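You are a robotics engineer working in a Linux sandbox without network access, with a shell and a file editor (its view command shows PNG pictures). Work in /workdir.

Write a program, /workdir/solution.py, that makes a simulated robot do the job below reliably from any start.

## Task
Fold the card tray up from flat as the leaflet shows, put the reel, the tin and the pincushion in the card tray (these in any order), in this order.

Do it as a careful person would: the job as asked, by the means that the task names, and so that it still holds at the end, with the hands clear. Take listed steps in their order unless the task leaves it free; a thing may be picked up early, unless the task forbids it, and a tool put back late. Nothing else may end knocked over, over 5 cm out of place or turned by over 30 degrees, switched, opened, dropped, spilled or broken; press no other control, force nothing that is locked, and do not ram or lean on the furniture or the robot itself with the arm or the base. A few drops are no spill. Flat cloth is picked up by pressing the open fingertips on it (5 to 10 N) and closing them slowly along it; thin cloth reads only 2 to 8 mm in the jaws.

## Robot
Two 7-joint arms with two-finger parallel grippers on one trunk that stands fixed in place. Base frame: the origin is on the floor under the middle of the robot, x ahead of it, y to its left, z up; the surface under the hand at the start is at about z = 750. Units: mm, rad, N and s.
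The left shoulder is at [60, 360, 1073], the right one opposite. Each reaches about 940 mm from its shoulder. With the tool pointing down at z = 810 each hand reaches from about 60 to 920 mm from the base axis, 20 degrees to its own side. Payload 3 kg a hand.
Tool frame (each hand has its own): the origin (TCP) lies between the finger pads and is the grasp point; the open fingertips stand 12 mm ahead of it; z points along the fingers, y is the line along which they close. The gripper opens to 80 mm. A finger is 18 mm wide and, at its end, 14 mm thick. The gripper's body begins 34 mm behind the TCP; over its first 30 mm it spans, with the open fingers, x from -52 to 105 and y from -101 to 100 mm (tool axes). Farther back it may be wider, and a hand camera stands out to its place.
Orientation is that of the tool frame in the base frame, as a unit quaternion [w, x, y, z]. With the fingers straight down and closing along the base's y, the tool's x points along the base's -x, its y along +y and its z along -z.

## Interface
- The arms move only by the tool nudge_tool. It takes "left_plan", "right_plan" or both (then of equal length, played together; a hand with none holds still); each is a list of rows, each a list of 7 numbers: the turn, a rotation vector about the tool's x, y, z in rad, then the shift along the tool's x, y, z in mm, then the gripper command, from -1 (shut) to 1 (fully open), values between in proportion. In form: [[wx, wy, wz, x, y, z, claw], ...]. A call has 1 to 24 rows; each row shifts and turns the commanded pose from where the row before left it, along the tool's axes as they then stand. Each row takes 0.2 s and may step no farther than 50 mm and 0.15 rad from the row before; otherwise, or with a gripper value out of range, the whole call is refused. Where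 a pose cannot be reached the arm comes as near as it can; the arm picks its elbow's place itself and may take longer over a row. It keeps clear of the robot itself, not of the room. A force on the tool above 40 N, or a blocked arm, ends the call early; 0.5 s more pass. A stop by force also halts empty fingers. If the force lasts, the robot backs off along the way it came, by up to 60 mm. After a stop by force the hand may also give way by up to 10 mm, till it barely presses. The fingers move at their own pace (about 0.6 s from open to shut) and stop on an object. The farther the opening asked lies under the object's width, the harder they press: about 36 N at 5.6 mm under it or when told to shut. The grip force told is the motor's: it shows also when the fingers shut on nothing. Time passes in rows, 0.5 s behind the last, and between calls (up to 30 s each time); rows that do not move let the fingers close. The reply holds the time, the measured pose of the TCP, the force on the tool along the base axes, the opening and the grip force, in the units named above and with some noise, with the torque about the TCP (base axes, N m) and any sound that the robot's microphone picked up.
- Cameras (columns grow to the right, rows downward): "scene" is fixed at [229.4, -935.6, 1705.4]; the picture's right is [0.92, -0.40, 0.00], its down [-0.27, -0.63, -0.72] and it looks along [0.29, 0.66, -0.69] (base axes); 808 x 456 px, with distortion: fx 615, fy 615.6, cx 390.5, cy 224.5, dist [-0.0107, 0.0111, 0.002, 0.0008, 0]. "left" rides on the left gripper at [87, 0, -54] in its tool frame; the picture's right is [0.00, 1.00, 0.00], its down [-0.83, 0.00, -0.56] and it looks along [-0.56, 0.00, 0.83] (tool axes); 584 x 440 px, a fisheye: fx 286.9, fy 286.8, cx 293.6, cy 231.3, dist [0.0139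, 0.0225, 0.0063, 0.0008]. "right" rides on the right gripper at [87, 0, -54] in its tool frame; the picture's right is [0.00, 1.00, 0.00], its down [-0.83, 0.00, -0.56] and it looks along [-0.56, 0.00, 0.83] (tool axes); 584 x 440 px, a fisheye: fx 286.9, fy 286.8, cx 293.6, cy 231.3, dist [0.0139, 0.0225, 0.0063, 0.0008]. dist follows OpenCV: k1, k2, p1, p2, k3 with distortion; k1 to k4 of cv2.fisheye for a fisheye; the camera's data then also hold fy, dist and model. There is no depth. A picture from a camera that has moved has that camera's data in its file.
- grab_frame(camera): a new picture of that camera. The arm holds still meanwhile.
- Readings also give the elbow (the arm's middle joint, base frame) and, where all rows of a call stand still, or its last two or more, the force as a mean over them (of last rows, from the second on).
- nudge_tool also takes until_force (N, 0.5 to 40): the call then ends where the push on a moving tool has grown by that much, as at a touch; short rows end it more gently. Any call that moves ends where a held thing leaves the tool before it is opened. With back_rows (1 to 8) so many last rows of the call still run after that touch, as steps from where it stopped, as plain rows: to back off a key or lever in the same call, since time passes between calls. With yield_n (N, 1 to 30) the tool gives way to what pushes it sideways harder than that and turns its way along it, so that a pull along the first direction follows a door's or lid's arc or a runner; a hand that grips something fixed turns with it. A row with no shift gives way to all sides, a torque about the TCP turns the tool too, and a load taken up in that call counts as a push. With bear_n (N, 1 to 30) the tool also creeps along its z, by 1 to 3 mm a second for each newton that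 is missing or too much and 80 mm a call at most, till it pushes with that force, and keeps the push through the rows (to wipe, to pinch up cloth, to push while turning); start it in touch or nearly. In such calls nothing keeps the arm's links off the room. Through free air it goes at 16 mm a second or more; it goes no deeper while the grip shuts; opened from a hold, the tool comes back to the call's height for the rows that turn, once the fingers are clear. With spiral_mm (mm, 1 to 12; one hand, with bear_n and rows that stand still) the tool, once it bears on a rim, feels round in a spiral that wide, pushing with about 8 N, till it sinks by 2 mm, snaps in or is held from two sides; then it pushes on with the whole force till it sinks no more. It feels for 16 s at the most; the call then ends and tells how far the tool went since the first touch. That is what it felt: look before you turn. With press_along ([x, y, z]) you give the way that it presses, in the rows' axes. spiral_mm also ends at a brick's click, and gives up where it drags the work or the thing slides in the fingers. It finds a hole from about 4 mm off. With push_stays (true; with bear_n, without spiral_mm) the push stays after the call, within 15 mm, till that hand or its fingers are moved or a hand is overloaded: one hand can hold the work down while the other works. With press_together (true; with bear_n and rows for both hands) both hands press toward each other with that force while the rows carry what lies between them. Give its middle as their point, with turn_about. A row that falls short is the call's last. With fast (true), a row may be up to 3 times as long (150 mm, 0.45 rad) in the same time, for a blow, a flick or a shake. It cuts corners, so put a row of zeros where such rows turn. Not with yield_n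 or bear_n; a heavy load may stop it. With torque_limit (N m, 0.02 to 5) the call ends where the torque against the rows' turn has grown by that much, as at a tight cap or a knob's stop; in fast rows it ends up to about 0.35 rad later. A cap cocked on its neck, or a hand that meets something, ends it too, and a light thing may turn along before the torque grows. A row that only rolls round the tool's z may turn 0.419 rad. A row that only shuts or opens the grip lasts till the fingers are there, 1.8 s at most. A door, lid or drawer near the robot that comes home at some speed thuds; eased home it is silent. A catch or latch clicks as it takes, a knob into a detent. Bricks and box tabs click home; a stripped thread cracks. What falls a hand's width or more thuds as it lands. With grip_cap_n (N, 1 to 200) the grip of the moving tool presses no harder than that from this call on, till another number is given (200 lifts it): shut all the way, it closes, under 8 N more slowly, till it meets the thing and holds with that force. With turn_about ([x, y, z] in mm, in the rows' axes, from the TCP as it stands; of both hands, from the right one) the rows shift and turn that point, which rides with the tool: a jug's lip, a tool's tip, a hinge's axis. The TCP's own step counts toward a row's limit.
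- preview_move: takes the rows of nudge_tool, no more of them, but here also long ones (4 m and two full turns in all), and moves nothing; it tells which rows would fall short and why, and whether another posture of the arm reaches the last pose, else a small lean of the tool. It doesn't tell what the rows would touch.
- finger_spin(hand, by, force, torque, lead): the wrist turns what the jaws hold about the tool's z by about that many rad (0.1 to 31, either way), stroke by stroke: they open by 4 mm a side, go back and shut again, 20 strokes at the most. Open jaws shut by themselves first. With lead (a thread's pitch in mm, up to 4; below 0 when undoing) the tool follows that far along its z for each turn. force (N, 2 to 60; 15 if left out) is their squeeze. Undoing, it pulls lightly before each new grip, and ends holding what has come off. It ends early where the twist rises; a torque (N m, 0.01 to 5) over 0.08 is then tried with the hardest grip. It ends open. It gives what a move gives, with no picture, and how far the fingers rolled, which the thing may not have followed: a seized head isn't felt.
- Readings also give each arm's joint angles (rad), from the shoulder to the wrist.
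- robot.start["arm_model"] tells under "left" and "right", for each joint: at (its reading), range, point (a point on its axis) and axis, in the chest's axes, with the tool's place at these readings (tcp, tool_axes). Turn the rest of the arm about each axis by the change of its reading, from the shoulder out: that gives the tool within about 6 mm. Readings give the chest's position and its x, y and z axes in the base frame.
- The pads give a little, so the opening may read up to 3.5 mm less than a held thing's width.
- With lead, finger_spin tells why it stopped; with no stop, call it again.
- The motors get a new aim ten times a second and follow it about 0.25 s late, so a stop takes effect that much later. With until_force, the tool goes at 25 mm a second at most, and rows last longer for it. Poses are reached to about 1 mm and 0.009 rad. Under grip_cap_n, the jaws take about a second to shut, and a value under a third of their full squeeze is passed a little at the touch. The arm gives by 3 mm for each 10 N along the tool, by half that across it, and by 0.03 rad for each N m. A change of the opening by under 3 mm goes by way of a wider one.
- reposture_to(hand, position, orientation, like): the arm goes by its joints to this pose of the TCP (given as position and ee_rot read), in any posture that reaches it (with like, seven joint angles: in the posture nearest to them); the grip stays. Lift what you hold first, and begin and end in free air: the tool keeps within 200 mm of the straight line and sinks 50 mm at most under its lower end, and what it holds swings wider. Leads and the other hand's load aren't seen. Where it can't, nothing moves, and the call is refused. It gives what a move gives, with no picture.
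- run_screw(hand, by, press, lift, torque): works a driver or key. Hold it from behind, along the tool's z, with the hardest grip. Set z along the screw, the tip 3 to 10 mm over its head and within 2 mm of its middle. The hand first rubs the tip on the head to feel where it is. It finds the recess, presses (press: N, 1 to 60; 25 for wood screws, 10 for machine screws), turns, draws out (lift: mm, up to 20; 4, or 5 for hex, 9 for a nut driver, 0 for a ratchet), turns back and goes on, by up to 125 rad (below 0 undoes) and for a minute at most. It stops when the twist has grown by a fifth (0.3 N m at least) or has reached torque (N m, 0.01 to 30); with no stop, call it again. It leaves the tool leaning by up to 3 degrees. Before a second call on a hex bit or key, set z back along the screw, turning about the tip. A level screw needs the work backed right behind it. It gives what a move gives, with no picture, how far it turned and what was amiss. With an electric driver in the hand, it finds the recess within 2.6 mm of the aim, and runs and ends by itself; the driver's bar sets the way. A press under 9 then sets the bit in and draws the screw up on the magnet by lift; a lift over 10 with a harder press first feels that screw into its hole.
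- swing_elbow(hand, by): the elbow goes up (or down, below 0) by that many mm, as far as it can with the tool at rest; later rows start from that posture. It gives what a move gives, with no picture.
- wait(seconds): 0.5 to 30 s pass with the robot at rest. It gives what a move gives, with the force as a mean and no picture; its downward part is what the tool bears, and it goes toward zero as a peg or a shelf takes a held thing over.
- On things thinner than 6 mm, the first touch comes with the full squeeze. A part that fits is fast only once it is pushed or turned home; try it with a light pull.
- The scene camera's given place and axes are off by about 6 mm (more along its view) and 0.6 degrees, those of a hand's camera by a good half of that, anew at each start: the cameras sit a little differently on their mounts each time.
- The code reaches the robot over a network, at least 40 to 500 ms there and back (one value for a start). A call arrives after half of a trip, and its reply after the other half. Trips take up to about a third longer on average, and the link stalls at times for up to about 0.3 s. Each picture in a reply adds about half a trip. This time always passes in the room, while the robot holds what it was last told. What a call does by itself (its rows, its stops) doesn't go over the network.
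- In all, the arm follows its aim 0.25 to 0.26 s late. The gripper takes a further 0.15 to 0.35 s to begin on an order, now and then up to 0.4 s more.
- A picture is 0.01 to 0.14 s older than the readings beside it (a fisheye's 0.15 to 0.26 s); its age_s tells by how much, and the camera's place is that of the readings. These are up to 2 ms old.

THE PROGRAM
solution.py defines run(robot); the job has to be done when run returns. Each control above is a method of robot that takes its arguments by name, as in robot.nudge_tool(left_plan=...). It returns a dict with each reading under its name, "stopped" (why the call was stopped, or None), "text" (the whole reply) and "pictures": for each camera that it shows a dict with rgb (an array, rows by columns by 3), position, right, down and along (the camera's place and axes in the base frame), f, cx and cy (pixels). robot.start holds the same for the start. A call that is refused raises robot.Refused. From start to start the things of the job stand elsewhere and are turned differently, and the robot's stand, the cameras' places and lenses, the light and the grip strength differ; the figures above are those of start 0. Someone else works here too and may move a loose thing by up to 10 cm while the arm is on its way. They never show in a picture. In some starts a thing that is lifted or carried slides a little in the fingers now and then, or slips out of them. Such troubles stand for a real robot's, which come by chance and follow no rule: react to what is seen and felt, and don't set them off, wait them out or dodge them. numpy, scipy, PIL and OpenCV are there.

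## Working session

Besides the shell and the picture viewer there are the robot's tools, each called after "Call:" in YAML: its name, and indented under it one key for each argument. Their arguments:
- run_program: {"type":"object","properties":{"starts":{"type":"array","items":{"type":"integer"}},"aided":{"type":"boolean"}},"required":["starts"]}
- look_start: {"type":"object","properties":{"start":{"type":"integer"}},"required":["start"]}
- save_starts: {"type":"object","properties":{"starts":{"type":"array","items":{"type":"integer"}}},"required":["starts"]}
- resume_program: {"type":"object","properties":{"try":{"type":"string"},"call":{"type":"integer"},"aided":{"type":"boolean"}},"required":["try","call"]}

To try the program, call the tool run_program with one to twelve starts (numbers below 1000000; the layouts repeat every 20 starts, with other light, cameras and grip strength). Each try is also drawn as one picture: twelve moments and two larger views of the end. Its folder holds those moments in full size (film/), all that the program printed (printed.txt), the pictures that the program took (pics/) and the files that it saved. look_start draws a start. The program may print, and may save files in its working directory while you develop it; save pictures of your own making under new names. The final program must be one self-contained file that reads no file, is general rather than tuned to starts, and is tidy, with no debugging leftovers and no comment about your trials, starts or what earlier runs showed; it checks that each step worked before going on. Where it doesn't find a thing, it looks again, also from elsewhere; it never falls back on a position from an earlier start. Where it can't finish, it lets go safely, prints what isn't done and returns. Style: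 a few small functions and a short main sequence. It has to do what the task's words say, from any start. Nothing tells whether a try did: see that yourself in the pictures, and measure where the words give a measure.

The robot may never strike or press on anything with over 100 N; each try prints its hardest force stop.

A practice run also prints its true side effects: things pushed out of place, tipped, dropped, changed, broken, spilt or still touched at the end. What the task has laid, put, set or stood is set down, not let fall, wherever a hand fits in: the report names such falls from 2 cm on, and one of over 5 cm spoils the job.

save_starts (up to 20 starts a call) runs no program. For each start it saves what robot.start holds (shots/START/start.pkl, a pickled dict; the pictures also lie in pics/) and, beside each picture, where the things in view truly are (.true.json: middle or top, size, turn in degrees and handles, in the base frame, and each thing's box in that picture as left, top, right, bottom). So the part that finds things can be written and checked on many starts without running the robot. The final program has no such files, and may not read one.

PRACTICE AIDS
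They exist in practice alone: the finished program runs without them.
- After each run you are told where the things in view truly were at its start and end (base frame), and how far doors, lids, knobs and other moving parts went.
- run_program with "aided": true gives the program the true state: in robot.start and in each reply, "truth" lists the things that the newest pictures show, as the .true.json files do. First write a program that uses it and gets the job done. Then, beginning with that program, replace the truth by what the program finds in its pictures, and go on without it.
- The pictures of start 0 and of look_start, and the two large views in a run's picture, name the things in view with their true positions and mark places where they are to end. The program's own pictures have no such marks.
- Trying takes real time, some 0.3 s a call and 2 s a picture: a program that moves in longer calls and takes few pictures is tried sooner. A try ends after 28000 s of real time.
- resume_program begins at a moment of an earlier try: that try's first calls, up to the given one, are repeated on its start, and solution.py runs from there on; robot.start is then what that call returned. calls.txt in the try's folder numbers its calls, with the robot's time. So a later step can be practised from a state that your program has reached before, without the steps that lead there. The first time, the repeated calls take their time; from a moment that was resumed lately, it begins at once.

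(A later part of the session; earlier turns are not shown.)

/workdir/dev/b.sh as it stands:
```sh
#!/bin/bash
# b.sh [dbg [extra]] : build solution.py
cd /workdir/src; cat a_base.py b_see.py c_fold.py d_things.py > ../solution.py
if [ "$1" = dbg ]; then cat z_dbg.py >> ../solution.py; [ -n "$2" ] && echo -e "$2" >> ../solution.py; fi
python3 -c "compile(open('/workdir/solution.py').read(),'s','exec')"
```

```bash
cd /workdir && sed -E "s/'//g; s/ +/ /g; s/\[ /[/g" runs/087_start14/log.txt | cut -c1-170 | grep -E "^reel|^tin|SHOWS (reel|tin) True|=====|pick_up<|set_down<|TROUBLE" | head -70
```

```text
 SHOWS reel True [585. -399.5] err [0. 0.5] 
 SHOWS reel True [585. -399.5] err [0. 0.5] 
14 pick_up<<module> l p[348.1 -123. 440.1] F[0.2 0.7 0. ] w79.7 g0 | r* p[-254.5 175.2 75. ] F[-1.1 -0.1 0.3] w67.6 g0 
16 pick_up<<module> l p[347.9 -123.1 440.1] F[-0.2 -1. 0.1] w79.7 g0 | r* p[-254. 175.7 23.6] F[0.9 -0. -1. ] w33.5 g40 
17 pick_up<<module> l p[347.9 -123.1 440.1] F[1.1 -0.4 -0.2] w79.7 g0 | r* p[-254. 175.8 37.5] F[0.2 -0.4 0.1] w33.5 g40 
reel {name: reel, centre: [578.0, -393.0, 767.0], size: [34.0, 34.0, 48.0], yaw: -139.0, tilt: 90, foot_top_z: [744.0, 790.0]}
 SHOWS tin True [502.5 -312.5] err [1.5 -0.5] 
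 SHOWS tin True [502. -312.5] err [1. -0.5] 
29 pick_up<<module> l p[348. -122.9 440.2] F[0.6 0.1 -0.8] w79.7 g0 | r* p[-134.5 187.6 74.7] F[0.2 0.5 0.8] w79.9 g0 
31 pick_up<<module> l p[347.9 -123.1 440.2] F[-0.2 -0.4 0.2] w79.7 g0 | r* p[-135. 187. 22.9] F[0.6 -0.7 0.1] w47.7 g40 
32 pick_up<<module> l p[347.8 -123. 440.1] F[0.3 -0.1 0. ] w79.7 g0 | r* p[-134.7 187. 37.2] F[0.3 0.3 0.6] w47.7 g40 
tin {name: tin, centre: [514.0, -335.0, 764.0], size: [50.0, 50.0, 28.0], yaw: -137.0, tilt: 0, foot_top_z: [750.0, 778.0]}
===== put_in [tin] t 615.0 {reel: array([585. , -399.5]), tin: array([502. , -312.5]), pincushion: array([547., 384.])}
 SHOWS tin True [515.5 -335. ] err [1.5 0. ] 
 SHOWS tin True [515. -335.5] err [1. -0.5] 
47 pick_up<put_in l p[346.9 -124.1 440.2] F[-0.2 0.5 1.3] w79.7 g0 | r* p[-160.1 193.7 75.9] F[0.5 1.3 0.5] w79.5 g0 
49 pick_up<put_in l p[346.7 -124.4 440.2] F[0.7 0.1 -0.1] w79.7 g0 | r* p[-159.8 193.5 23.5] F[0.3 -0.2 -1. ] w47.7 g40 
50 pick_up<put_in l p[346.7 -124.4 440.1] F[0.3 0. 1.1] w79.7 g0 | r* p[-159.5 192.7 37.1] F[-0.5 0.5 -0.7] w47.7 g39 
52 set_down<put_in {until_force: 3} l p[346.6 -124.5 440.1] F[-1.3 0.4 -0.4] w79.7 g0 | r* p[-58.3 -0.7 26.3] F[-0. 0.4 0.6] w47.7 g40 
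53 set_down<put_in l p[346.7 -124.4 440.1] F[-0.2 -0.4 -0.5] w79.7 g0 | r* p[-58.3 -0.7 26.3] F[-0.2 0. -0.8] w61.5 g0 
 SHOWS tin True [604. -134.1] err [0. -0.1] 
===== put_in [reel] t 653.1 {reel: array([585. , -399.5]), tin: array([604. , -134.1]), pincushion: array([547., 384.])}
 SHOWS tin True [604. -134.1] err [0. -0.1] 
 SHOWS reel True [577.1 -390.7] err [-0.9 2.3] tilt 90
 SHOWS reel True [576.2 -390.3] err [-1.8 2.7] tilt 90
68 pick_up<put_in l p[347.4 -123.3 440.2] F[0.3 0.3 0.1] w79.7 g0 | r* p[-241.8 178.2 74.6] F[0.4 0.8 0.1] w67.6 g0 
70 pick_up<put_in l p[347.3 -123.4 440.2] F[-0.1 -0.9 -0.1] w79.7 g0 | r* p[-242.2 178.3 23.6] F[0.5 0.1 0.2] w33.0 g39 
71 pick_up<put_in l p[347.3 -123.4 440.2] F[-0.7 -0.3 0.6] w79.7 g0 | r* p[-242.4 178.9 37. ] F[-0.1 -0. 0. ] w33.0 g39 
73 set_down<put_in {until_force: 3} l p[347.3 -123.4 440.1] F[-0.6 -0.4 0.1] w79.7 g0 | r* p[0.4 -0. 26.4] F[-0.4 0.2 -0.3] w33.0 g40 
74 set_down<put_in l p[347.3 -123.4 440.1] F[0.7 -0.8 0.7] w79.7 g0 | r* p[0.4 -0.1 26.4] F[-0.2 -0.9 0.4] w47.2 g0 
 SHOWS reel True [568.3 -91.2] err [-1.7 -1.2] tilt 90
 SHOWS tin True [604. -133.6] err [0. 0.4] 
===== put_in [pincushion] t 689.0 {reel: array([568.3, -91.2]), tin: array([604. , -133.6]), pincushion: array([547., 384.])}
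 SHOWS reel True [575.6 -94.2] err [5.6 -4.2] tilt 90
 SHOWS tin True [610.5 -135.6] err [6.5 -1.6] 
89 pick_up<put_in l* p[397. -270.3 74.7] F[0.2 1. 0.1] w79.7 g0 | r p[-221.3 271.2 231. ] F[-0.3 0.1 0. ] w80.0 g0 
91 pick_up<put_in l* p[396. -270.6 22.5] F[-0.7 0.3 -0.3] w45.9 g39 | r p[-221.1 270.9 230.9] F[-0.2 -0.1 -1.3] w80.0 g0 
92 pick_up<put_in l* p[396.6 -270.8 36.5] F[-0.1 -0.7 -0.7] w45.9 g39 | r p[-221.1 270.9 230.9] F[0. 0.2 -1. ] w80.0 g0 
94 set_down<put_in {until_force: 3} l* p[58.8 -0.8 25.4] F[-0. 0.3 -0.2] w45.9 g40 | r p[-221.1 270.9 230.9] F[0.3 -0.2 -0.5] w80.0 g0 
95 set_down<put_in l* p[58.8 -0.8 25.4] F[0.4 -0.3 -0.3] w59.9 g0 | r p[-221.1 270.9 230.9] F[-0.6 -0.6 0.1] w80.0 g0 
 SHOWS reel True [576.7 -93.2] err [6.7 -3.2] tilt 90
 SHOWS tin True [612.5 -135.6] err [8.5 -1.6] 
```

View /workdir/runs/087_start14/film.png

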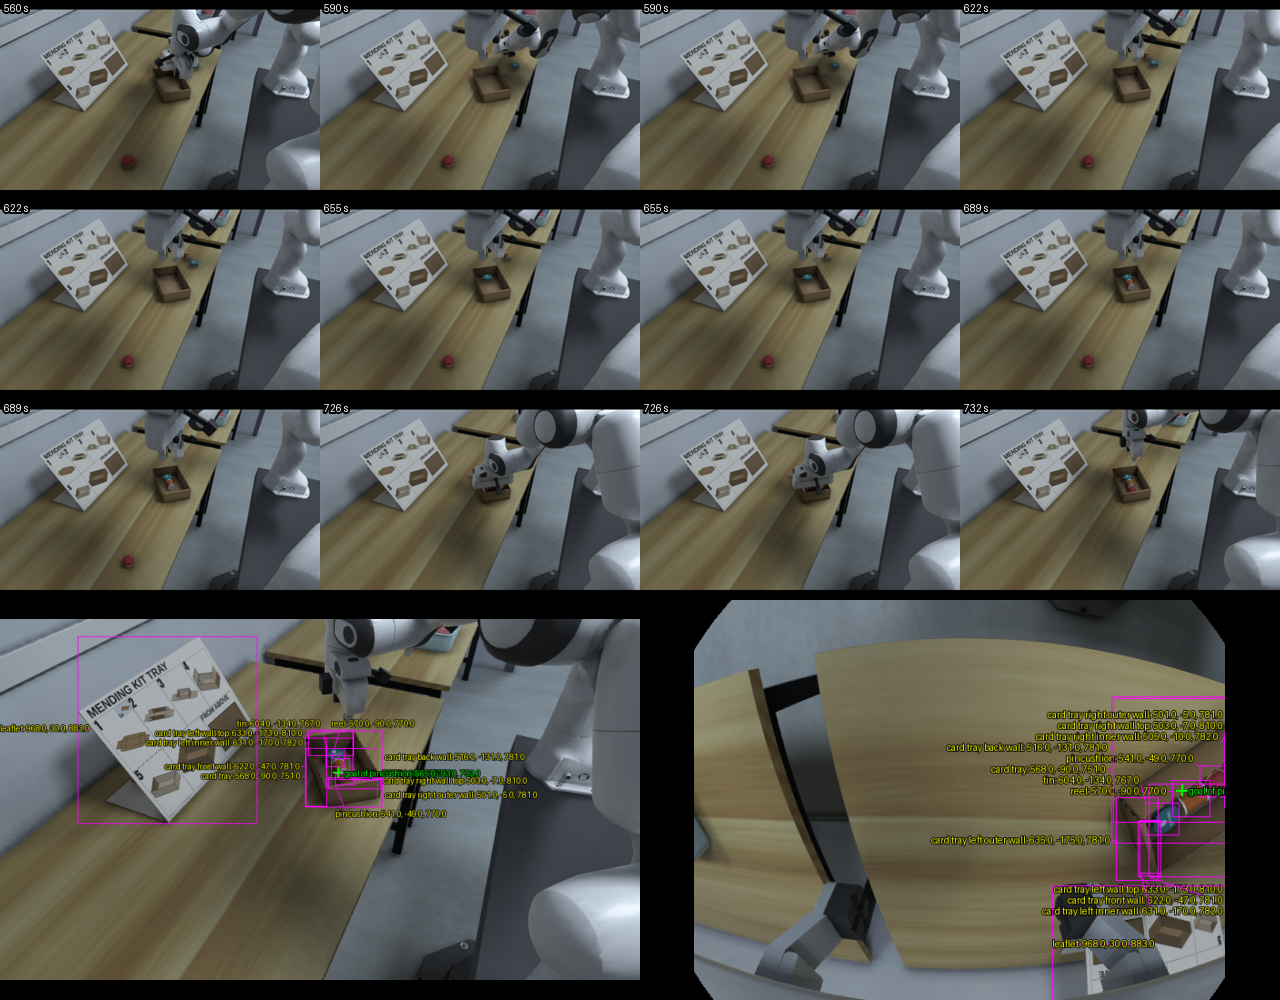

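```bash
cd /workdir && rm -rf src_088 && cp -r src src_088 && dev/b.sh dbg
```

```text
(no output)
```

Call:
run_program:
  starts: [25,26,30,31,32,33,34,35,36,37,38,39]

```text
start 25: the program ran to its end; ended at 1308 s after 707 calls; force stops 0; side effects: none; picture: runs/088_start25/film.png
truly, at the start (base frame, mm): card tray middle [618.0, 15.0, 751.0], turned 72.0 degrees; reel middle [593.0, -273.0, 774.0], turned -17.0 degrees; card tray inside top [614.0, 16.0, 753.0], turned 72.0 degrees; tin middle [689.0, -255.0, 764.0], turned -6.0 degrees; pincushion middle [469.0, 142.0, 767.0], turned -175.0 degrees; card tray right back ear middle [569.0, 172.0, 751.0], turned to 0.0 degrees (shut 90.0, open 0.0); card tray back wall middle [526.0, 44.0, 751.0], turned to 0.0 degrees (shut 90.0, open 0.0); card tray right outer wall middle [659.0, 146.0, 751.0], turned to 0.0 degrees (shut 90.0, open 0.0); card tray right wall top middle [669.0, 177.0, 751.0], turned to 0.0 degrees (shut 90.0, open 0.0); card tray right inner wall middle [679.0, 207.0, 751.0], turned to 0.0 degrees (shut 90.0, open 0.0); card tray left inner wall middle [556.0, -177.0, 751.0], turned to 0.0 degrees (shut 90.0, open 0.0); card tray left back ear middle [487.0, -85.0, 751.0], turned to 0.0 degrees (shut 90.0, open 0.0); card tray left wall top middle [566.0, -147.0, 751.0], turned to 0.0 degrees (shut 90.0, open 0.0); card tray right front ear middle [748.0, 114.0, 751.0], turned to 0.0 degrees (shut 90.0, open 0.0); card tray front wall middle [709.0, -14.0, 751.0], turned to 0.0 degrees (shut 90.0, open 0.0); card tray left front ear middle [666.0, -142.0, 751.0], turned to 0.0 degrees (shut 90.0, open 0.0)
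truly, at the end (base frame, mm): card tray middle [546.0, 140.0, 751.0], turned 43.0 degrees; reel middle [544.0, 143.0, 777.0], turned -14.0 degrees; card tray inside top [544.0, 143.0, 753.0], turned 43.0 degrees; tin middle [504.0, 106.0, 767.0], turned -3.0 degrees; pincushion middle [585.0, 179.0, 770.0], turned -172.0 degrees; card tray left wall top middle [470.0, 68.0, 810.0], turned to 79.2 degrees (shut 90.0, open 0.0); card tray right wall top middle [623.0, 212.0, 810.0], turned to 85.2 degrees (shut 90.0, open 0.0); card tray back wall middle [501.0, 188.0, 781.0], turned to 89.7 degrees (shut 90.0, open 0.0); card tray front wall middle [593.0, 90.0, 781.0], turned to 85.5 degrees (shut 90.0, open 0.0); card tray left inner wall middle [472.0, 70.0, 782.0], turned to 100.0 degrees (shut 90.0, open 0.0); card tray right inner wall middle [620.0, 209.0, 782.0], turned to 94.1 degrees (shut 90.0, open 0.0); card tray left outer wall middle [467.0, 66.0, 781.0], turned to 89.6 degrees (shut 90.0, open 0.0); card tray right outer wall middle [626.0, 214.0, 781.0], turned to 89.5 degrees (shut 90.0, open 0.0); card tray left back ear middle [444.0, 95.0, 779.0], turned to 89.6 degrees (shut 90.0, open 0.0); card tray right back ear middle [598.0, 238.0, 779.0], turned to 89.6 degrees (shut 90.0, open 0.0); leaflet middle [922.0, 0.0, 883.0], turned -82.0 degrees
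truly, parts that move: card tray right back ear turns from 90 (shut) to 0 (open) degrees: 0 at the start, -4.1 to 157.1 on the way, 89.6 at the end; card tray back wall turns from 90 (shut) to 0 (open) degrees: 0 at the start, 0 to 138.6 on the way, 89.7 at the end; card tray right outer wall turns from 90 (shut) to 0 (open) degrees: 0 at the start, -0.1 to 90.5 on the way, 89.5 at the end; card tray right wall top turns from 90 (shut) to 0 (open) degrees: 0 at the start, 0 to 86.7 on the way, 85.2 at the end; card tray right inner wall turns from 90 (shut) to 0 (open) degrees: 0 at the start, 0 to 131.2 on the way, 94.1 at the end; card tray left inner wall turns from 90 (shut) to 0 (open) degrees: 0 at the start, -0.1 to 130.8 on the way, 100 at the end; card tray left back ear turns from 90 (shut) to 0 (open) degrees: 0 at the start, -4.1 to 164.1 on the way, 89.6 at the end; card tray left wall top turns from 90 (shut) to 0 (open) degrees: 0 at the start, -0.3 to 80.4 on the way, 79.2 at the end
set_aside: the pincushion is not in the jaws
close_end: the tabs have not clicked
close_end: the tabs have not clicked
close_end: the tabs have not clicked
close_end: the tabs have not clicked
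The tray is folded and the three things are in it.

start 26: the program ran to its end; ended at 769 s after 425 calls; force stops 1, the hardest at 40 N; side effects: none; picture: runs/088_start26/film.png
truly, at the start (base frame, mm): card tray middle [565.0, -183.0, 751.0], turned 83.0 degrees; reel middle [411.0, -426.0, 774.0], turned 41.0 degrees; card tray inside top [561.0, -182.0, 753.0], turned 83.0 degrees; tin middle [771.0, -293.0, 764.0], turned 165.0 degrees; pincushion middle [507.0, 211.0, 767.0], turned -177.0 degrees; card tray left inner wall middle [539.0, -383.0, 751.0], turned to 0.0 degrees (shut 90.0, open 0.0); card tray left wall top middle [543.0, -351.0, 751.0], turned to 0.0 degrees (shut 90.0, open 0.0); card tray left outer wall middle [547.0, -319.0, 751.0], turned to 0.0 degrees (shut 90.0, open 0.0); card tray left back ear middle [454.0, -305.0, 751.0], turned to 0.0 degrees (shut 90.0, open 0.0); card tray left front ear middle [641.0, -328.0, 751.0], turned to 0.0 degrees (shut 90.0, open 0.0); card tray right back ear middle [488.0, -37.0, 751.0], turned to 0.0 degrees (shut 90.0, open 0.0); card tray back wall middle [470.0, -171.0, 751.0], turned to 0.0 degrees (shut 90.0, open 0.0); card tray front wall middle [660.0, -195.0, 751.0], turned to 0.0 degrees (shut 90.0, open 0.0); card tray right inner wall middle [590.0, 17.0, 751.0], turned to 0.0 degrees (shut 90.0, open 0.0); card tray right wall top middle [586.0, -14.0, 751.0], turned to 0.0 degrees (shut 90.0, open 0.0); card tray right outer wall middle [582.0, -47.0, 751.0], turned to 0.0 degrees (shut 90.0, open 0.0)
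truly, at the end (base frame, mm): card tray middle [507.0, 74.0, 751.0], turned 53.0 degrees; reel middle [506.0, 76.0, 777.0], turned 44.0 degrees; card tray inside top [504.0, 76.0, 753.0], turned 53.0 degrees; tin middle [472.0, 32.0, 767.0], turned 169.0 degrees; pincushion middle [537.0, 119.0, 770.0], turned -174.0 degrees; card tray right wall top middle [571.0, 157.0, 810.0], turned to 79.0 degrees (shut 90.0, open 0.0); card tray left wall top middle [443.0, -10.0, 810.0], turned to 79.5 degrees (shut 90.0, open 0.0); card tray back wall middle [454.0, 114.0, 781.0], turned to 89.5 degrees (shut 90.0, open 0.0); card tray front wall middle [561.0, 32.0, 781.0], turned to 86.4 degrees (shut 90.0, open 0.0); card tray right inner wall middle [568.0, 154.0, 782.0], turned to 100.1 degrees (shut 90.0, open 0.0); card tray left inner wall middle [445.0, -7.0, 782.0], turned to 99.7 degrees (shut 90.0, open 0.0); card tray right outer wall middle [573.0, 160.0, 781.0], turned to 89.6 degrees (shut 90.0, open 0.0); card tray left outer wall middle [441.0, -13.0, 781.0], turned to 89.6 degrees (shut 90.0, open 0.0); card tray left back ear middle [414.0, 12.0, 780.0], turned to 89.6 degrees (shut 90.0, open 0.0); leaflet middle [869.0, -8.0, 883.0], turned -96.0 degrees
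truly, parts that move: card tray left inner wall turns from 90 (shut) to 0 (open) degrees: 0 at the start, 0 to 135.8 on the way, 99.7 at the end; card tray left wall top turns from 90 (shut) to 0 (open) degrees: 0 at the start, 0 to 80.9 on the way, 79.5 at the end; card tray left outer wall turns from 90 (shut) to 0 (open) degrees: 0 at the start, 0 to 90.5 on the way, 89.6 at the end; card tray left back ear turns from 90 (shut) to 0 (open) degrees: 0 at the start, -10.1 to 165.8 on the way, 89.6 at the end; card tray left front ear turns from 90 (shut) to 0 (open) degrees: 0 at the start, -4.4 to 152.4 on the way, 89.6 at the end; card tray right back ear turns from 90 (shut) to 0 (open) degrees: 0 at the start, -10.1 to 160.4 on the way, 89.6 at the end; card tray back wall turns from 90 (shut) to 0 (open) degrees: 0 at the start, 0 to 142.2 on the way, 89.5 at the end; card tray front wall turns from 90 (shut) to 0 (open) degrees: 0 at the start, 0 to 138.7 on the way, 86.4 at the end
close_end: the tabs have not clicked
The tray is folded and the three things are in it.

start 30: the program ran to its end; ended at 677 s after 364 calls; force stops 1, the hardest at 40 N; side effects: none; picture: runs/088_start30/film.png
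truly, at the start (base frame, mm): card tray middle [562.0, -11.0, 751.0], turned -52.0 degrees; reel middle [412.0, -232.0, 774.0], turned -152.0 degrees; card tray inside top [565.0, -8.0, 753.0], turned -52.0 degrees; tin middle [565.0, -296.0, 764.0], turned -102.0 degrees; pincushion middle [563.0, 459.0, 767.0], turned 78.0 degrees; card tray right front ear middle [572.0, -175.0, 751.0], turned to 0.0 degrees (shut 90.0, open 0.0); card tray front wall middle [487.0, -70.0, 751.0], turned to 0.0 degrees (shut 90.0, open 0.0); card tray left back ear middle [552.0, 153.0, 751.0], turned to 0.0 degrees (shut 90.0, open 0.0); card tray right outer wall middle [647.0, -119.0, 751.0], turned to 0.0 degrees (shut 90.0, open 0.0); card tray right wall top middle [667.0, -144.0, 751.0], turned to 0.0 degrees (shut 90.0, open 0.0); card tray right inner wall middle [687.0, -169.0, 751.0], turned to 0.0 degrees (shut 90.0, open 0.0); card tray left outer wall middle [477.0, 97.0, 751.0], turned to 0.0 degrees (shut 90.0, open 0.0); card tray left wall top middle [457.0, 123.0, 751.0], turned to 0.0 degrees (shut 90.0, open 0.0); card tray left inner wall middle [437.0, 147.0, 751.0], turned to 0.0 degrees (shut 90.0, open 0.0); card tray back wall middle [637.0, 49.0, 751.0], turned to 0.0 degrees (shut 90.0, open 0.0); card tray left front ear middle [405.0, 36.0, 751.0], turned to 0.0 degrees (shut 90.0, open 0.0)
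truly, at the end (base frame, mm): card tray middle [525.0, 69.0, 751.0], turned -131.0 degrees; reel middle [526.0, 71.0, 777.0], turned -152.0 degrees; card tray inside top [528.0, 66.0, 753.0], turned -131.0 degrees; tin middle [489.0, 28.0, 767.0], turned -103.0 degrees; pincushion middle [559.0, 110.0, 770.0], turned 77.0 degrees; card tray right wall top middle [456.0, -11.0, 810.0], turned to 81.2 degrees (shut 90.0, open 0.0); card tray left wall top middle [594.0, 148.0, 810.0], turned to 80.5 degrees (shut 90.0, open 0.0); card tray front wall middle [475.0, 113.0, 781.0], turned to 89.3 degrees (shut 90.0, open 0.0); card tray back wall middle [577.0, 23.0, 781.0], turned to 84.7 degrees (shut 90.0, open 0.0); card tray right inner wall middle [459.0, -8.0, 782.0], turned to 98.0 degrees (shut 90.0, open 0.0); card tray left inner wall middle [592.0, 145.0, 782.0], turned to 98.7 degrees (shut 90.0, open 0.0); card tray right outer wall middle [454.0, -13.0, 781.0], turned to 89.6 degrees (shut 90.0, open 0.0); card tray left outer wall middle [596.0, 151.0, 781.0], turned to 89.6 degrees (shut 90.0, open 0.0); card tray right front ear middle [428.0, 14.0, 780.0], turned to 89.6 degrees (shut 90.0, open 0.0); card tray left front ear middle [566.0, 172.0, 780.0], turned to 89.6 degrees (shut 90.0, open 0.0); leaflet middle [875.0, -51.0, 883.0], turned -96.0 degrees
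truly, parts that move: card tray right front ear turns from 90 (shut) to 0 (open) degrees: 0 at the start, -4.1 to 166.9 on the way, 89.6 at the end; card tray front wall turns from 90 (shut) to 0 (open) degrees: 0 at the start, 0 to 138.6 on the way, 89.3 at the end; card tray left back ear turns from 90 (shut) to 0 (open) degrees: 0 at the start, -6.3 to 164.8 on the way, 89.5 at the end; card tray right outer wall turns from 90 (shut) to 0 (open) degrees: 0 at the start, 0 to 90.5 on the way, 89.6 at the end; card tray right wall top turns from 90 (shut) to 0 (open) degrees: 0 at the start, 0 to 82.7 on the way, 81.2 at the end; card tray right inner wall turns from 90 (shut) to 0 (open) degrees: 0 at the start, 0 to 133 on the way, 98 at the end; card tray left outer wall turns from 90 (shut) to 0 (open) degrees: 0 at the start, 0 to 90.6 on the way, 89.6 at the end; card tray left wall top turns from 90 (shut) to 0 (open) degrees: 0 at the start, 0 to 82.1 on the way, 80.5 at the end
The tray is folded and the three things are in it.

start 31: the program ran to its end; ended at 830 s after 436 calls; force stops 1, the hardest at 40 N; side effects: none; picture: runs/088_start31/film.png
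truly, at the start (base frame, mm): card tray middle [534.0, 67.0, 751.0], turned 74.0 degrees; reel middle [564.0, -291.0, 774.0], turned -118.0 degrees; card tray inside top [530.0, 68.0, 753.0], turned 74.0 degrees; tin middle [657.0, -258.0, 764.0], turned -45.0 degrees; pincushion middle [566.0, 355.0, 767.0], turned 33.0 degrees; card tray right back ear middle [481.0, 223.0, 751.0], turned to 0.0 degrees (shut 90.0, open 0.0); card tray right outer wall middle [572.0, 199.0, 751.0], turned to 0.0 degrees (shut 90.0, open 0.0); card tray back wall middle [442.0, 94.0, 751.0], turned to 0.0 degrees (shut 90.0, open 0.0); card tray right wall top middle [581.0, 230.0, 751.0], turned to 0.0 degrees (shut 90.0, open 0.0); card tray right inner wall middle [590.0, 261.0, 751.0], turned to 0.0 degrees (shut 90.0, open 0.0); card tray right front ear middle [662.0, 170.0, 751.0], turned to 0.0 degrees (shut 90.0, open 0.0); card tray front wall middle [625.0, 41.0, 751.0], turned to 0.0 degrees (shut 90.0, open 0.0); card tray left front ear middle [587.0, -88.0, 751.0], turned to 0.0 degrees (shut 90.0, open 0.0); card tray left inner wall middle [478.0, -126.0, 751.0], turned to 0.0 degrees (shut 90.0, open 0.0); card tray left wall top middle [486.0, -96.0, 751.0], turned to 0.0 degrees (shut 90.0, open 0.0); card tray left back ear middle [406.0, -36.0, 751.0], turned to 0.0 degrees (shut 90.0, open 0.0)
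truly, at the end (base frame, mm): card tray middle [584.0, 103.0, 751.0], turned 49.0 degrees; reel middle [583.0, 105.0, 777.0], turned -119.0 degrees; card tray inside top [581.0, 106.0, 753.0], turned 49.0 degrees; tin middle [542.0, 60.0, 767.0], turned -50.0 degrees; pincushion middle [616.0, 144.0, 770.0], turned 32.0 degrees; card tray right wall top middle [652.0, 183.0, 810.0], turned to 84.1 degrees (shut 90.0, open 0.0); card tray left wall top middle [515.0, 23.0, 810.0], turned to 80.9 degrees (shut 90.0, open 0.0); card tray back wall middle [533.0, 147.0, 781.0], turned to 89.6 degrees (shut 90.0, open 0.0); card tray front wall middle [636.0, 58.0, 781.0], turned to 85.0 degrees (shut 90.0, open 0.0); card tray left inner wall middle [517.0, 26.0, 782.0], turned to 98.3 degrees (shut 90.0, open 0.0); card tray right inner wall middle [650.0, 180.0, 782.0], turned to 95.1 degrees (shut 90.0, open 0.0); card tray right outer wall middle [655.0, 185.0, 781.0], turned to 89.5 degrees (shut 90.0, open 0.0); card tray left outer wall middle [513.0, 21.0, 781.0], turned to 89.6 degrees (shut 90.0, open 0.0); card tray right back ear middle [624.0, 207.0, 779.0], turned to 89.6 degrees (shut 90.0, open 0.0); card tray left back ear middle [487.0, 48.0, 779.0], turned to 89.6 degrees (shut 90.0, open 0.0); leaflet middle [924.0, 175.0, 883.0], turned -89.0 degrees
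truly, parts that move: card tray right back ear turns from 90 (shut) to 0 (open) degrees: 0 at the start, -4.9 to 158.7 on the way, 89.6 at the end; card tray right outer wall turns from 90 (shut) to 0 (open) degrees: 0 at the start, -0.1 to 90.6 on the way, 89.5 at the end; card tray back wall turns from 90 (shut) to 0 (open) degrees: 0 at the start, 0 to 139.3 on the way, 89.6 at the end; card tray right wall top turns from 90 (shut) to 0 (open) degrees: 0 at the start, 0 to 85.3 on the way, 84.1 at the end; card tray right inner wall turns from 90 (shut) to 0 (open) degrees: 0 at the start, 0 to 135.5 on the way, 95.1 at the end; card tray right front ear turns from 90 (shut) to 0 (open) degrees: 0 at the start, -6.3 to 164.4 on the way, 89.5 at the end; card tray front wall turns from 90 (shut) to 0 (open) degrees: 0 at the start, 0 to 139.9 on the way, 85 at the end; card tray left front ear turns from 90 (shut) to 0 (open) degrees: 0 at the start, -6.3 to 152.3 on the way, 89.5 at the end
close_end: the tabs have not clicked
put_in: the tin is not in the jaws
The tray is folded and the three things are in it.

start 32: the program ran to its end; ended at 659 s after 376 calls; force stops 1, the hardest at 40 N; side effects: none; picture: runs/088_start32/film.png
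truly, at the start (base frame, mm): card tray middle [468.0, -32.0, 751.0], turned -118.0 degrees; reel middle [388.0, -329.0, 774.0], turned 157.0 degrees; card tray inside top [472.0, -34.0, 753.0], turned -118.0 degrees; tin middle [591.0, -314.0, 764.0], turned -74.0 degrees; pincushion middle [503.0, 308.0, 767.0], turned 132.0 degrees; leaflet middle [755.0, 86.0, 883.0], turned -90.0 degrees; card tray left inner wall middle [563.0, 146.0, 751.0], turned to 0.0 degrees (shut 90.0, open 0.0); card tray left wall top middle [548.0, 118.0, 751.0], turned to 0.0 degrees (shut 90.0, open 0.0); card tray left back ear middle [615.0, 43.0, 751.0], turned to 0.0 degrees (shut 90.0, open 0.0); card tray left outer wall middle [533.0, 89.0, 751.0], turned to 0.0 degrees (shut 90.0, open 0.0); card tray left front ear middle [448.0, 131.0, 751.0], turned to 0.0 degrees (shut 90.0, open 0.0); card tray back wall middle [553.0, -77.0, 751.0], turned to 0.0 degrees (shut 90.0, open 0.0); card tray right back ear middle [489.0, -195.0, 751.0], turned to 0.0 degrees (shut 90.0, open 0.0); card tray right inner wall middle [374.0, -211.0, 751.0], turned to 0.0 degrees (shut 90.0, open 0.0); card tray right wall top middle [389.0, -183.0, 751.0], turned to 0.0 degrees (shut 90.0, open 0.0); card tray front wall middle [384.0, 12.0, 751.0], turned to 0.0 degrees (shut 90.0, open 0.0)
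truly, at the end (base frame, mm): card tray middle [454.0, 132.0, 751.0], turned -127.0 degrees; reel middle [455.0, 136.0, 777.0], turned 160.0 degrees; card tray inside top [457.0, 130.0, 753.0], turned -127.0 degrees; tin middle [420.0, 92.0, 767.0], turned -71.0 degrees; pincushion middle [483.0, 177.0, 770.0], turned 135.0 degrees; card tray right wall top middle [391.0, 48.0, 810.0], turned to 82.3 degrees (shut 90.0, open 0.0); card tray left wall top middle [517.0, 217.0, 810.0], turned to 79.0 degrees (shut 90.0, open 0.0); card tray front wall middle [401.0, 172.0, 781.0], turned to 90.0 degrees (shut 90.0, open 0.0); card tray back wall middle [509.0, 91.0, 781.0], turned to 85.3 degrees (shut 90.0, open 0.0); card tray right inner wall middle [393.0, 51.0, 782.0], turned to 96.9 degrees (shut 90.0, open 0.0); card tray left inner wall middle [515.0, 214.0, 782.0], turned to 100.2 degrees (shut 90.0, open 0.0); card tray right outer wall middle [389.0, 45.0, 781.0], turned to 89.5 degrees (shut 90.0, open 0.0); card tray left outer wall middle [519.0, 219.0, 781.0], turned to 89.6 degrees (shut 90.0, open 0.0); card tray right front ear middle [362.0, 70.0, 779.0], turned to 89.6 degrees (shut 90.0, open 0.0); leaflet middle [755.0, 86.0, 883.0], turned -90.0 degrees
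truly, parts that move: card tray left inner wall turns from 90 (shut) to 0 (open) degrees: 0 at the start, 0 to 137.1 on the way, 100.2 at the end; card tray left wall top turns from 90 (shut) to 0 (open) degrees: 0 at the start, 0 to 80.5 on the way, 79 at the end; card tray left back ear turns from 90 (shut) to 0 (open) degrees: 0 at the start, -4.7 to 161.3 on the way, 89.6 at the end; card tray left outer wall turns from 90 (shut) to 0 (open) degrees: 0 at the start, -0.1 to 90.5 on the way, 89.6 at the end; card tray left front ear turns from 90 (shut) to 0 (open) degrees: 0 at the start, -6.3 to 161.7 on the way, 89.6 at the end; card tray back wall turns from 90 (shut) to 0 (open) degrees: 0 at the start, 0 to 139.1 on the way, 85.3 at the end; card tray right back ear turns from 90 (shut) to 0 (open) degrees: 0 at the start, -4.7 to 152.6 on the way, 89.5 at the end; card tray right inner wall turns from 90 (shut) to 0 (open) degrees: 0 at the start, 0 to 134.7 on the way, 96.9 at the end
The tray is folded and the three things are in it.

start 33: the program ran to its end; ended at 680 s after 364 calls; force stops 3, the hardest at 40 N; side effects: none; picture: runs/088_start33/film.png
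truly, at the start (base frame, mm): card tray middle [444.0, 48.0, 751.0], turned 64.0 degrees; reel middle [675.0, -218.0, 774.0], turned 3.0 degrees; card tray inside top [441.0, 50.0, 753.0], turned 64.0 degrees; tin middle [483.0, -350.0, 764.0], turned -84.0 degrees; pincushion middle [602.0, 391.0, 767.0], turned 97.0 degrees; leaflet middle [771.0, 93.0, 883.0], turned -91.0 degrees; card tray right front ear middle [588.0, 128.0, 751.0], turned to 0.0 degrees (shut 90.0, open 0.0); card tray right inner wall middle [533.0, 229.0, 751.0], turned to 0.0 degrees (shut 90.0, open 0.0); card tray right wall top middle [519.0, 201.0, 751.0], turned to 0.0 degrees (shut 90.0, open 0.0); card tray right outer wall middle [505.0, 172.0, 751.0], turned to 0.0 degrees (shut 90.0, open 0.0); card tray left front ear middle [470.0, -114.0, 751.0], turned to 0.0 degrees (shut 90.0, open 0.0); card tray left inner wall middle [356.0, -133.0, 751.0], turned to 0.0 degrees (shut 90.0, open 0.0); card tray front wall middle [530.0, 6.0, 751.0], turned to 0.0 degrees (shut 90.0, open 0.0); card tray right back ear middle [419.0, 210.0, 751.0], turned to 0.0 degrees (shut 90.0, open 0.0); card tray left wall top middle [370.0, -105.0, 751.0], turned to 0.0 degrees (shut 90.0, open 0.0); card tray left outer wall middle [384.0, -76.0, 751.0], turned to 0.0 degrees (shut 90.0, open 0.0)
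truly, at the end (base frame, mm): card tray middle [473.0, 115.0, 751.0], turned 54.0 degrees; reel middle [472.0, 117.0, 777.0], turned 12.0 degrees; card tray inside top [470.0, 118.0, 753.0], turned 54.0 degrees; tin middle [435.0, 71.0, 767.0], turned -81.0 degrees; pincushion middle [505.0, 160.0, 770.0], turned 80.0 degrees; card tray right wall top middle [536.0, 200.0, 810.0], turned to 78.9 degrees (shut 90.0, open 0.0); card tray left wall top middle [411.0, 30.0, 810.0], turned to 89.0 degrees (shut 90.0, open 0.0); card tray back wall middle [420.0, 155.0, 781.0], turned to 89.6 degrees (shut 90.0, open 0.0); card tray front wall middle [529.0, 74.0, 781.0], turned to 84.9 degrees (shut 90.0, open 0.0); card tray right inner wall middle [533.0, 197.0, 782.0], turned to 100.2 degrees (shut 90.0, open 0.0); card tray left inner wall middle [413.0, 34.0, 781.0], turned to 90.3 degrees (shut 90.0, open 0.0); card tray right outer wall middle [538.0, 203.0, 781.0], turned to 89.6 degrees (shut 90.0, open 0.0); card tray left outer wall middle [409.0, 28.0, 781.0], turned to 89.5 degrees (shut 90.0, open 0.0); card tray right back ear middle [506.0, 222.0, 779.0], turned to 89.6 degrees (shut 90.0, open 0.0); card tray left back ear middle [381.0, 52.0, 779.0], turned to 89.6 degrees (shut 90.0, open 0.0); leaflet middle [771.0, 93.0, 883.0], turned -91.0 degrees
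truly, parts that move: card tray right front ear turns from 90 (shut) to 0 (open) degrees: 0 at the start, -5.5 to 161.3 on the way, 89.5 at the end; card tray right inner wall turns from 90 (shut) to 0 (open) degrees: 0 at the start, 0 to 135.2 on the way, 100.2 at the end; card tray right wall top turns from 90 (shut) to 0 (open) degrees: 0 at the start, 0 to 80.5 on the way, 78.9 at the end; card tray right outer wall turns from 90 (shut) to 0 (open) degrees: 0 at the start, -0.1 to 90.5 on the way, 89.6 at the end; card tray left front ear turns from 90 (shut) to 0 (open) degrees: 0 at the start, -5.5 to 154.5 on the way, 89.5 at the end; card tray left inner wall turns from 90 (shut) to 0 (open) degrees: 0 at the start, 0 to 108.8 on the way, 90.3 at the end; card tray front wall turns from 90 (shut) to 0 (open) degrees: 0 at the start, 0 to 139.5 on the way, 84.9 at the end; card tray right back ear turns from 90 (shut) to 0 (open) degrees: 0 at the start, -4.9 to 156.8 on the way, 89.6 at the end
slide_blank: the fingers have come down on the card
put_in: the reel has moved
The tray is folded and the three things are in it.

start 34: the program ran to its end; ended at 672 s after 354 calls; force stops 0; side effects: none; picture: runs/088_start34/film.png
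truly, at the start (base frame, mm): card tray middle [574.0, -32.0, 751.0], turned 134.0 degrees; reel middle [596.0, -257.0, 774.0], turned -111.0 degrees; card tray inside top [571.0, -34.0, 753.0], turned 134.0 degrees; tin middle [501.0, -312.0, 764.0], turned -100.0 degrees; pincushion middle [547.0, 385.0, 767.0], turned 36.0 degrees; card tray left back ear middle [601.0, -194.0, 751.0], turned to 0.0 degrees (shut 90.0, open 0.0); card tray right front ear middle [547.0, 131.0, 751.0], turned to 0.0 degrees (shut 90.0, open 0.0); card tray left wall top middle [693.0, -153.0, 751.0], turned to 0.0 degrees (shut 90.0, open 0.0); card tray left outer wall middle [670.0, -130.0, 751.0], turned to 0.0 degrees (shut 90.0, open 0.0); card tray left inner wall middle [715.0, -176.0, 751.0], turned to 0.0 degrees (shut 90.0, open 0.0); card tray front wall middle [642.0, 35.0, 751.0], turned to 0.0 degrees (shut 90.0, open 0.0); card tray back wall middle [506.0, -99.0, 751.0], turned to 0.0 degrees (shut 90.0, open 0.0); card tray right outer wall middle [477.0, 66.0, 751.0], turned to 0.0 degrees (shut 90.0, open 0.0); card tray right wall top middle [455.0, 90.0, 751.0], turned to 0.0 degrees (shut 90.0, open 0.0); card tray right inner wall middle [432.0, 112.0, 751.0], turned to 0.0 degrees (shut 90.0, open 0.0); card tray left front ear middle [735.0, -62.0, 751.0], turned to 0.0 degrees (shut 90.0, open 0.0)
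truly, at the end (base frame, mm): card tray middle [554.0, -102.0, 751.0], turned 130.0 degrees; reel middle [552.0, -104.0, 777.0], turned -111.0 degrees; card tray inside top [551.0, -105.0, 753.0], turned 130.0 degrees; tin middle [588.0, -146.0, 767.0], turned -100.0 degrees; pincushion middle [516.0, -63.0, 770.0], turned 34.0 degrees; card tray left wall top middle [621.0, -183.0, 810.0], turned to 84.0 degrees (shut 90.0, open 0.0); card tray right wall top middle [486.0, -21.0, 810.0], turned to 80.0 degrees (shut 90.0, open 0.0); card tray back wall middle [503.0, -145.0, 781.0], turned to 89.7 degrees (shut 90.0, open 0.0); card tray front wall middle [607.0, -58.0, 781.0], turned to 85.1 degrees (shut 90.0, open 0.0); card tray left inner wall middle [619.0, -180.0, 782.0], turned to 95.3 degrees (shut 90.0, open 0.0); card tray right inner wall middle [489.0, -24.0, 782.0], turned to 99.2 degrees (shut 90.0, open 0.0); card tray left outer wall middle [623.0, -185.0, 781.0], turned to 89.5 degrees (shut 90.0, open 0.0); card tray right outer wall middle [484.0, -19.0, 781.0], turned to 89.6 degrees (shut 90.0, open 0.0); leaflet middle [968.0, 31.0, 883.0], turned -89.0 degrees
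truly, parts that move: card tray left back ear turns from 90 (shut) to 0 (open) degrees: 0 at the start, -5.1 to 155.8 on the way, 89.6 at the end; card tray right front ear turns from 90 (shut) to 0 (open) degrees: 0 at the start, -2.9 to 154.5 on the way, 89.5 at the end; card tray left wall top turns from 90 (shut) to 0 (open) degrees: 0 at the start, 0 to 85.7 on the way, 84 at the end; card tray left outer wall turns from 90 (shut) to 0 (open) degrees: 0 at the start, -0.1 to 90.5 on the way, 89.5 at the end; card tray left inner wall turns from 90 (shut) to 0 (open) degrees: 0 at the start, 0 to 127.5 on the way, 95.3 at the end; card tray front wall turns from 90 (shut) to 0 (open) degrees: 0 at the start, 0 to 137.6 on the way, 85.1 at the end; card tray back wall turns from 90 (shut) to 0 (open) degrees: 0 at the start, -0.1 to 139.3 on the way, 89.7 at the end; card tray right outer wall turns from 90 (shut) to 0 (open) degrees: 0 at the start, -0.1 to 90.5 on the way, 89.6 at the end
The tray is folded and the three things are in it.

start 35: the program ran to its end; ended at 731 s after 399 calls; force stops 0; side effects: none; picture: runs/088_start35/film.png
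truly, at the start (base frame, mm): card tray middle [634.0, 183.0, 751.0], turned 132.0 degrees; reel middle [585.0, -284.0, 774.0], turned 46.0 degrees; card tray inside top [631.0, 180.0, 753.0], turned 132.0 degrees; tin middle [647.0, -110.0, 764.0], turned -26.0 degrees; pincushion middle [734.0, 381.0, 767.0], turned 94.0 degrees; card tray left back ear middle [655.0, 20.0, 751.0], turned to 0.0 degrees (shut 90.0, open 0.0); card tray right back ear middle [474.0, 219.0, 751.0], turned to 0.0 degrees (shut 90.0, open 0.0); card tray right outer wall middle [542.0, 285.0, 751.0], turned to 0.0 degrees (shut 90.0, open 0.0); card tray right wall top middle [520.0, 309.0, 751.0], turned to 0.0 degrees (shut 90.0, open 0.0); card tray right inner wall middle [499.0, 332.0, 751.0], turned to 0.0 degrees (shut 90.0, open 0.0); card tray left inner wall middle [770.0, 33.0, 751.0], turned to 0.0 degrees (shut 90.0, open 0.0); card tray left wall top middle [748.0, 57.0, 751.0], turned to 0.0 degrees (shut 90.0, open 0.0); card tray back wall middle [564.0, 118.0, 751.0], turned to 0.0 degrees (shut 90.0, open 0.0); card tray left outer wall middle [727.0, 81.0, 751.0], turned to 0.0 degrees (shut 90.0, open 0.0); card tray right front ear middle [614.0, 346.0, 751.0], turned to 0.0 degrees (shut 90.0, open 0.0); card tray front wall middle [705.0, 247.0, 751.0], turned to 0.0 degrees (shut 90.0, open 0.0)
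truly, at the end (base frame, mm): card tray middle [586.0, -121.0, 751.0], turned 140.0 degrees; reel middle [606.0, -109.0, 777.0], turned 45.0 degrees; card tray inside top [584.0, -124.0, 753.0], turned 140.0 degrees; tin middle [631.0, -157.0, 767.0], turned -13.0 degrees; pincushion middle [540.0, -86.0, 770.0], turned 94.0 degrees; card tray right wall top middle [506.0, -53.0, 810.0], turned to 85.9 degrees (shut 90.0, open 0.0); card tray left wall top middle [667.0, -189.0, 810.0], turned to 79.2 degrees (shut 90.0, open 0.0); card tray back wall middle [543.0, -172.0, 781.0], turned to 89.6 degrees (shut 90.0, open 0.0); card tray front wall middle [631.0, -68.0, 781.0], turned to 85.5 degrees (shut 90.0, open 0.0); card tray right inner wall middle [509.0, -55.0, 781.0], turned to 93.4 degrees (shut 90.0, open 0.0); card tray left inner wall middle [664.0, -186.0, 782.0], turned to 99.9 degrees (shut 90.0, open 0.0); card tray right outer wall middle [503.0, -51.0, 781.0], turned to 89.5 degrees (shut 90.0, open 0.0); card tray left outer wall middle [669.0, -191.0, 781.0], turned to 89.6 degrees (shut 90.0, open 0.0); card tray right back ear middle [482.0, -81.0, 779.0], turned to 89.6 degrees (shut 90.0, open 0.0); card tray left back ear middle [643.0, -217.0, 779.0], turned to 89.6 degrees (shut 90.0, open 0.0)
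truly, parts that move: card tray left back ear turns from 90 (shut) to 0 (open) degrees: 0 at the start, -5.3 to 162.5 on the way, 89.6 at the end; card tray right back ear turns from 90 (shut) to 0 (open) degrees: 0 at the start, -5.3 to 163.9 on the way, 89.6 at the end; card tray right outer wall turns from 90 (shut) to 0 (open) degrees: 0 at the start, -0.1 to 90.6 on the way, 89.5 at the end; card tray right wall top turns from 90 (shut) to 0 (open) degrees: 0 at the start, 0 to 88 on the way, 85.9 at the end; card tray right inner wall turns from 90 (shut) to 0 (open) degrees: 0 at the start, 0 to 135.9 on the way, 93.4 at the end; card tray left inner wall turns from 90 (shut) to 0 (open) degrees: 0 at the start, 0 to 138.6 on the way, 99.9 at the end; card tray left wall top turns from 90 (shut) to 0 (open) degrees: 0 at the start, 0 to 80.9 on the way, 79.2 at the end; card tray back wall turns from 90 (shut) to 0 (open) degrees: 0 at the start, 0 to 139.5 on the way, 89.6 at the end
put_in: the reel has come down on something
The tray is folded and the three things are in it.

start 36: the program ran to its end; ended at 747 s after 391 calls; force stops 1, the hardest at 40 N; side effects: none; picture: runs/088_start36/film.png
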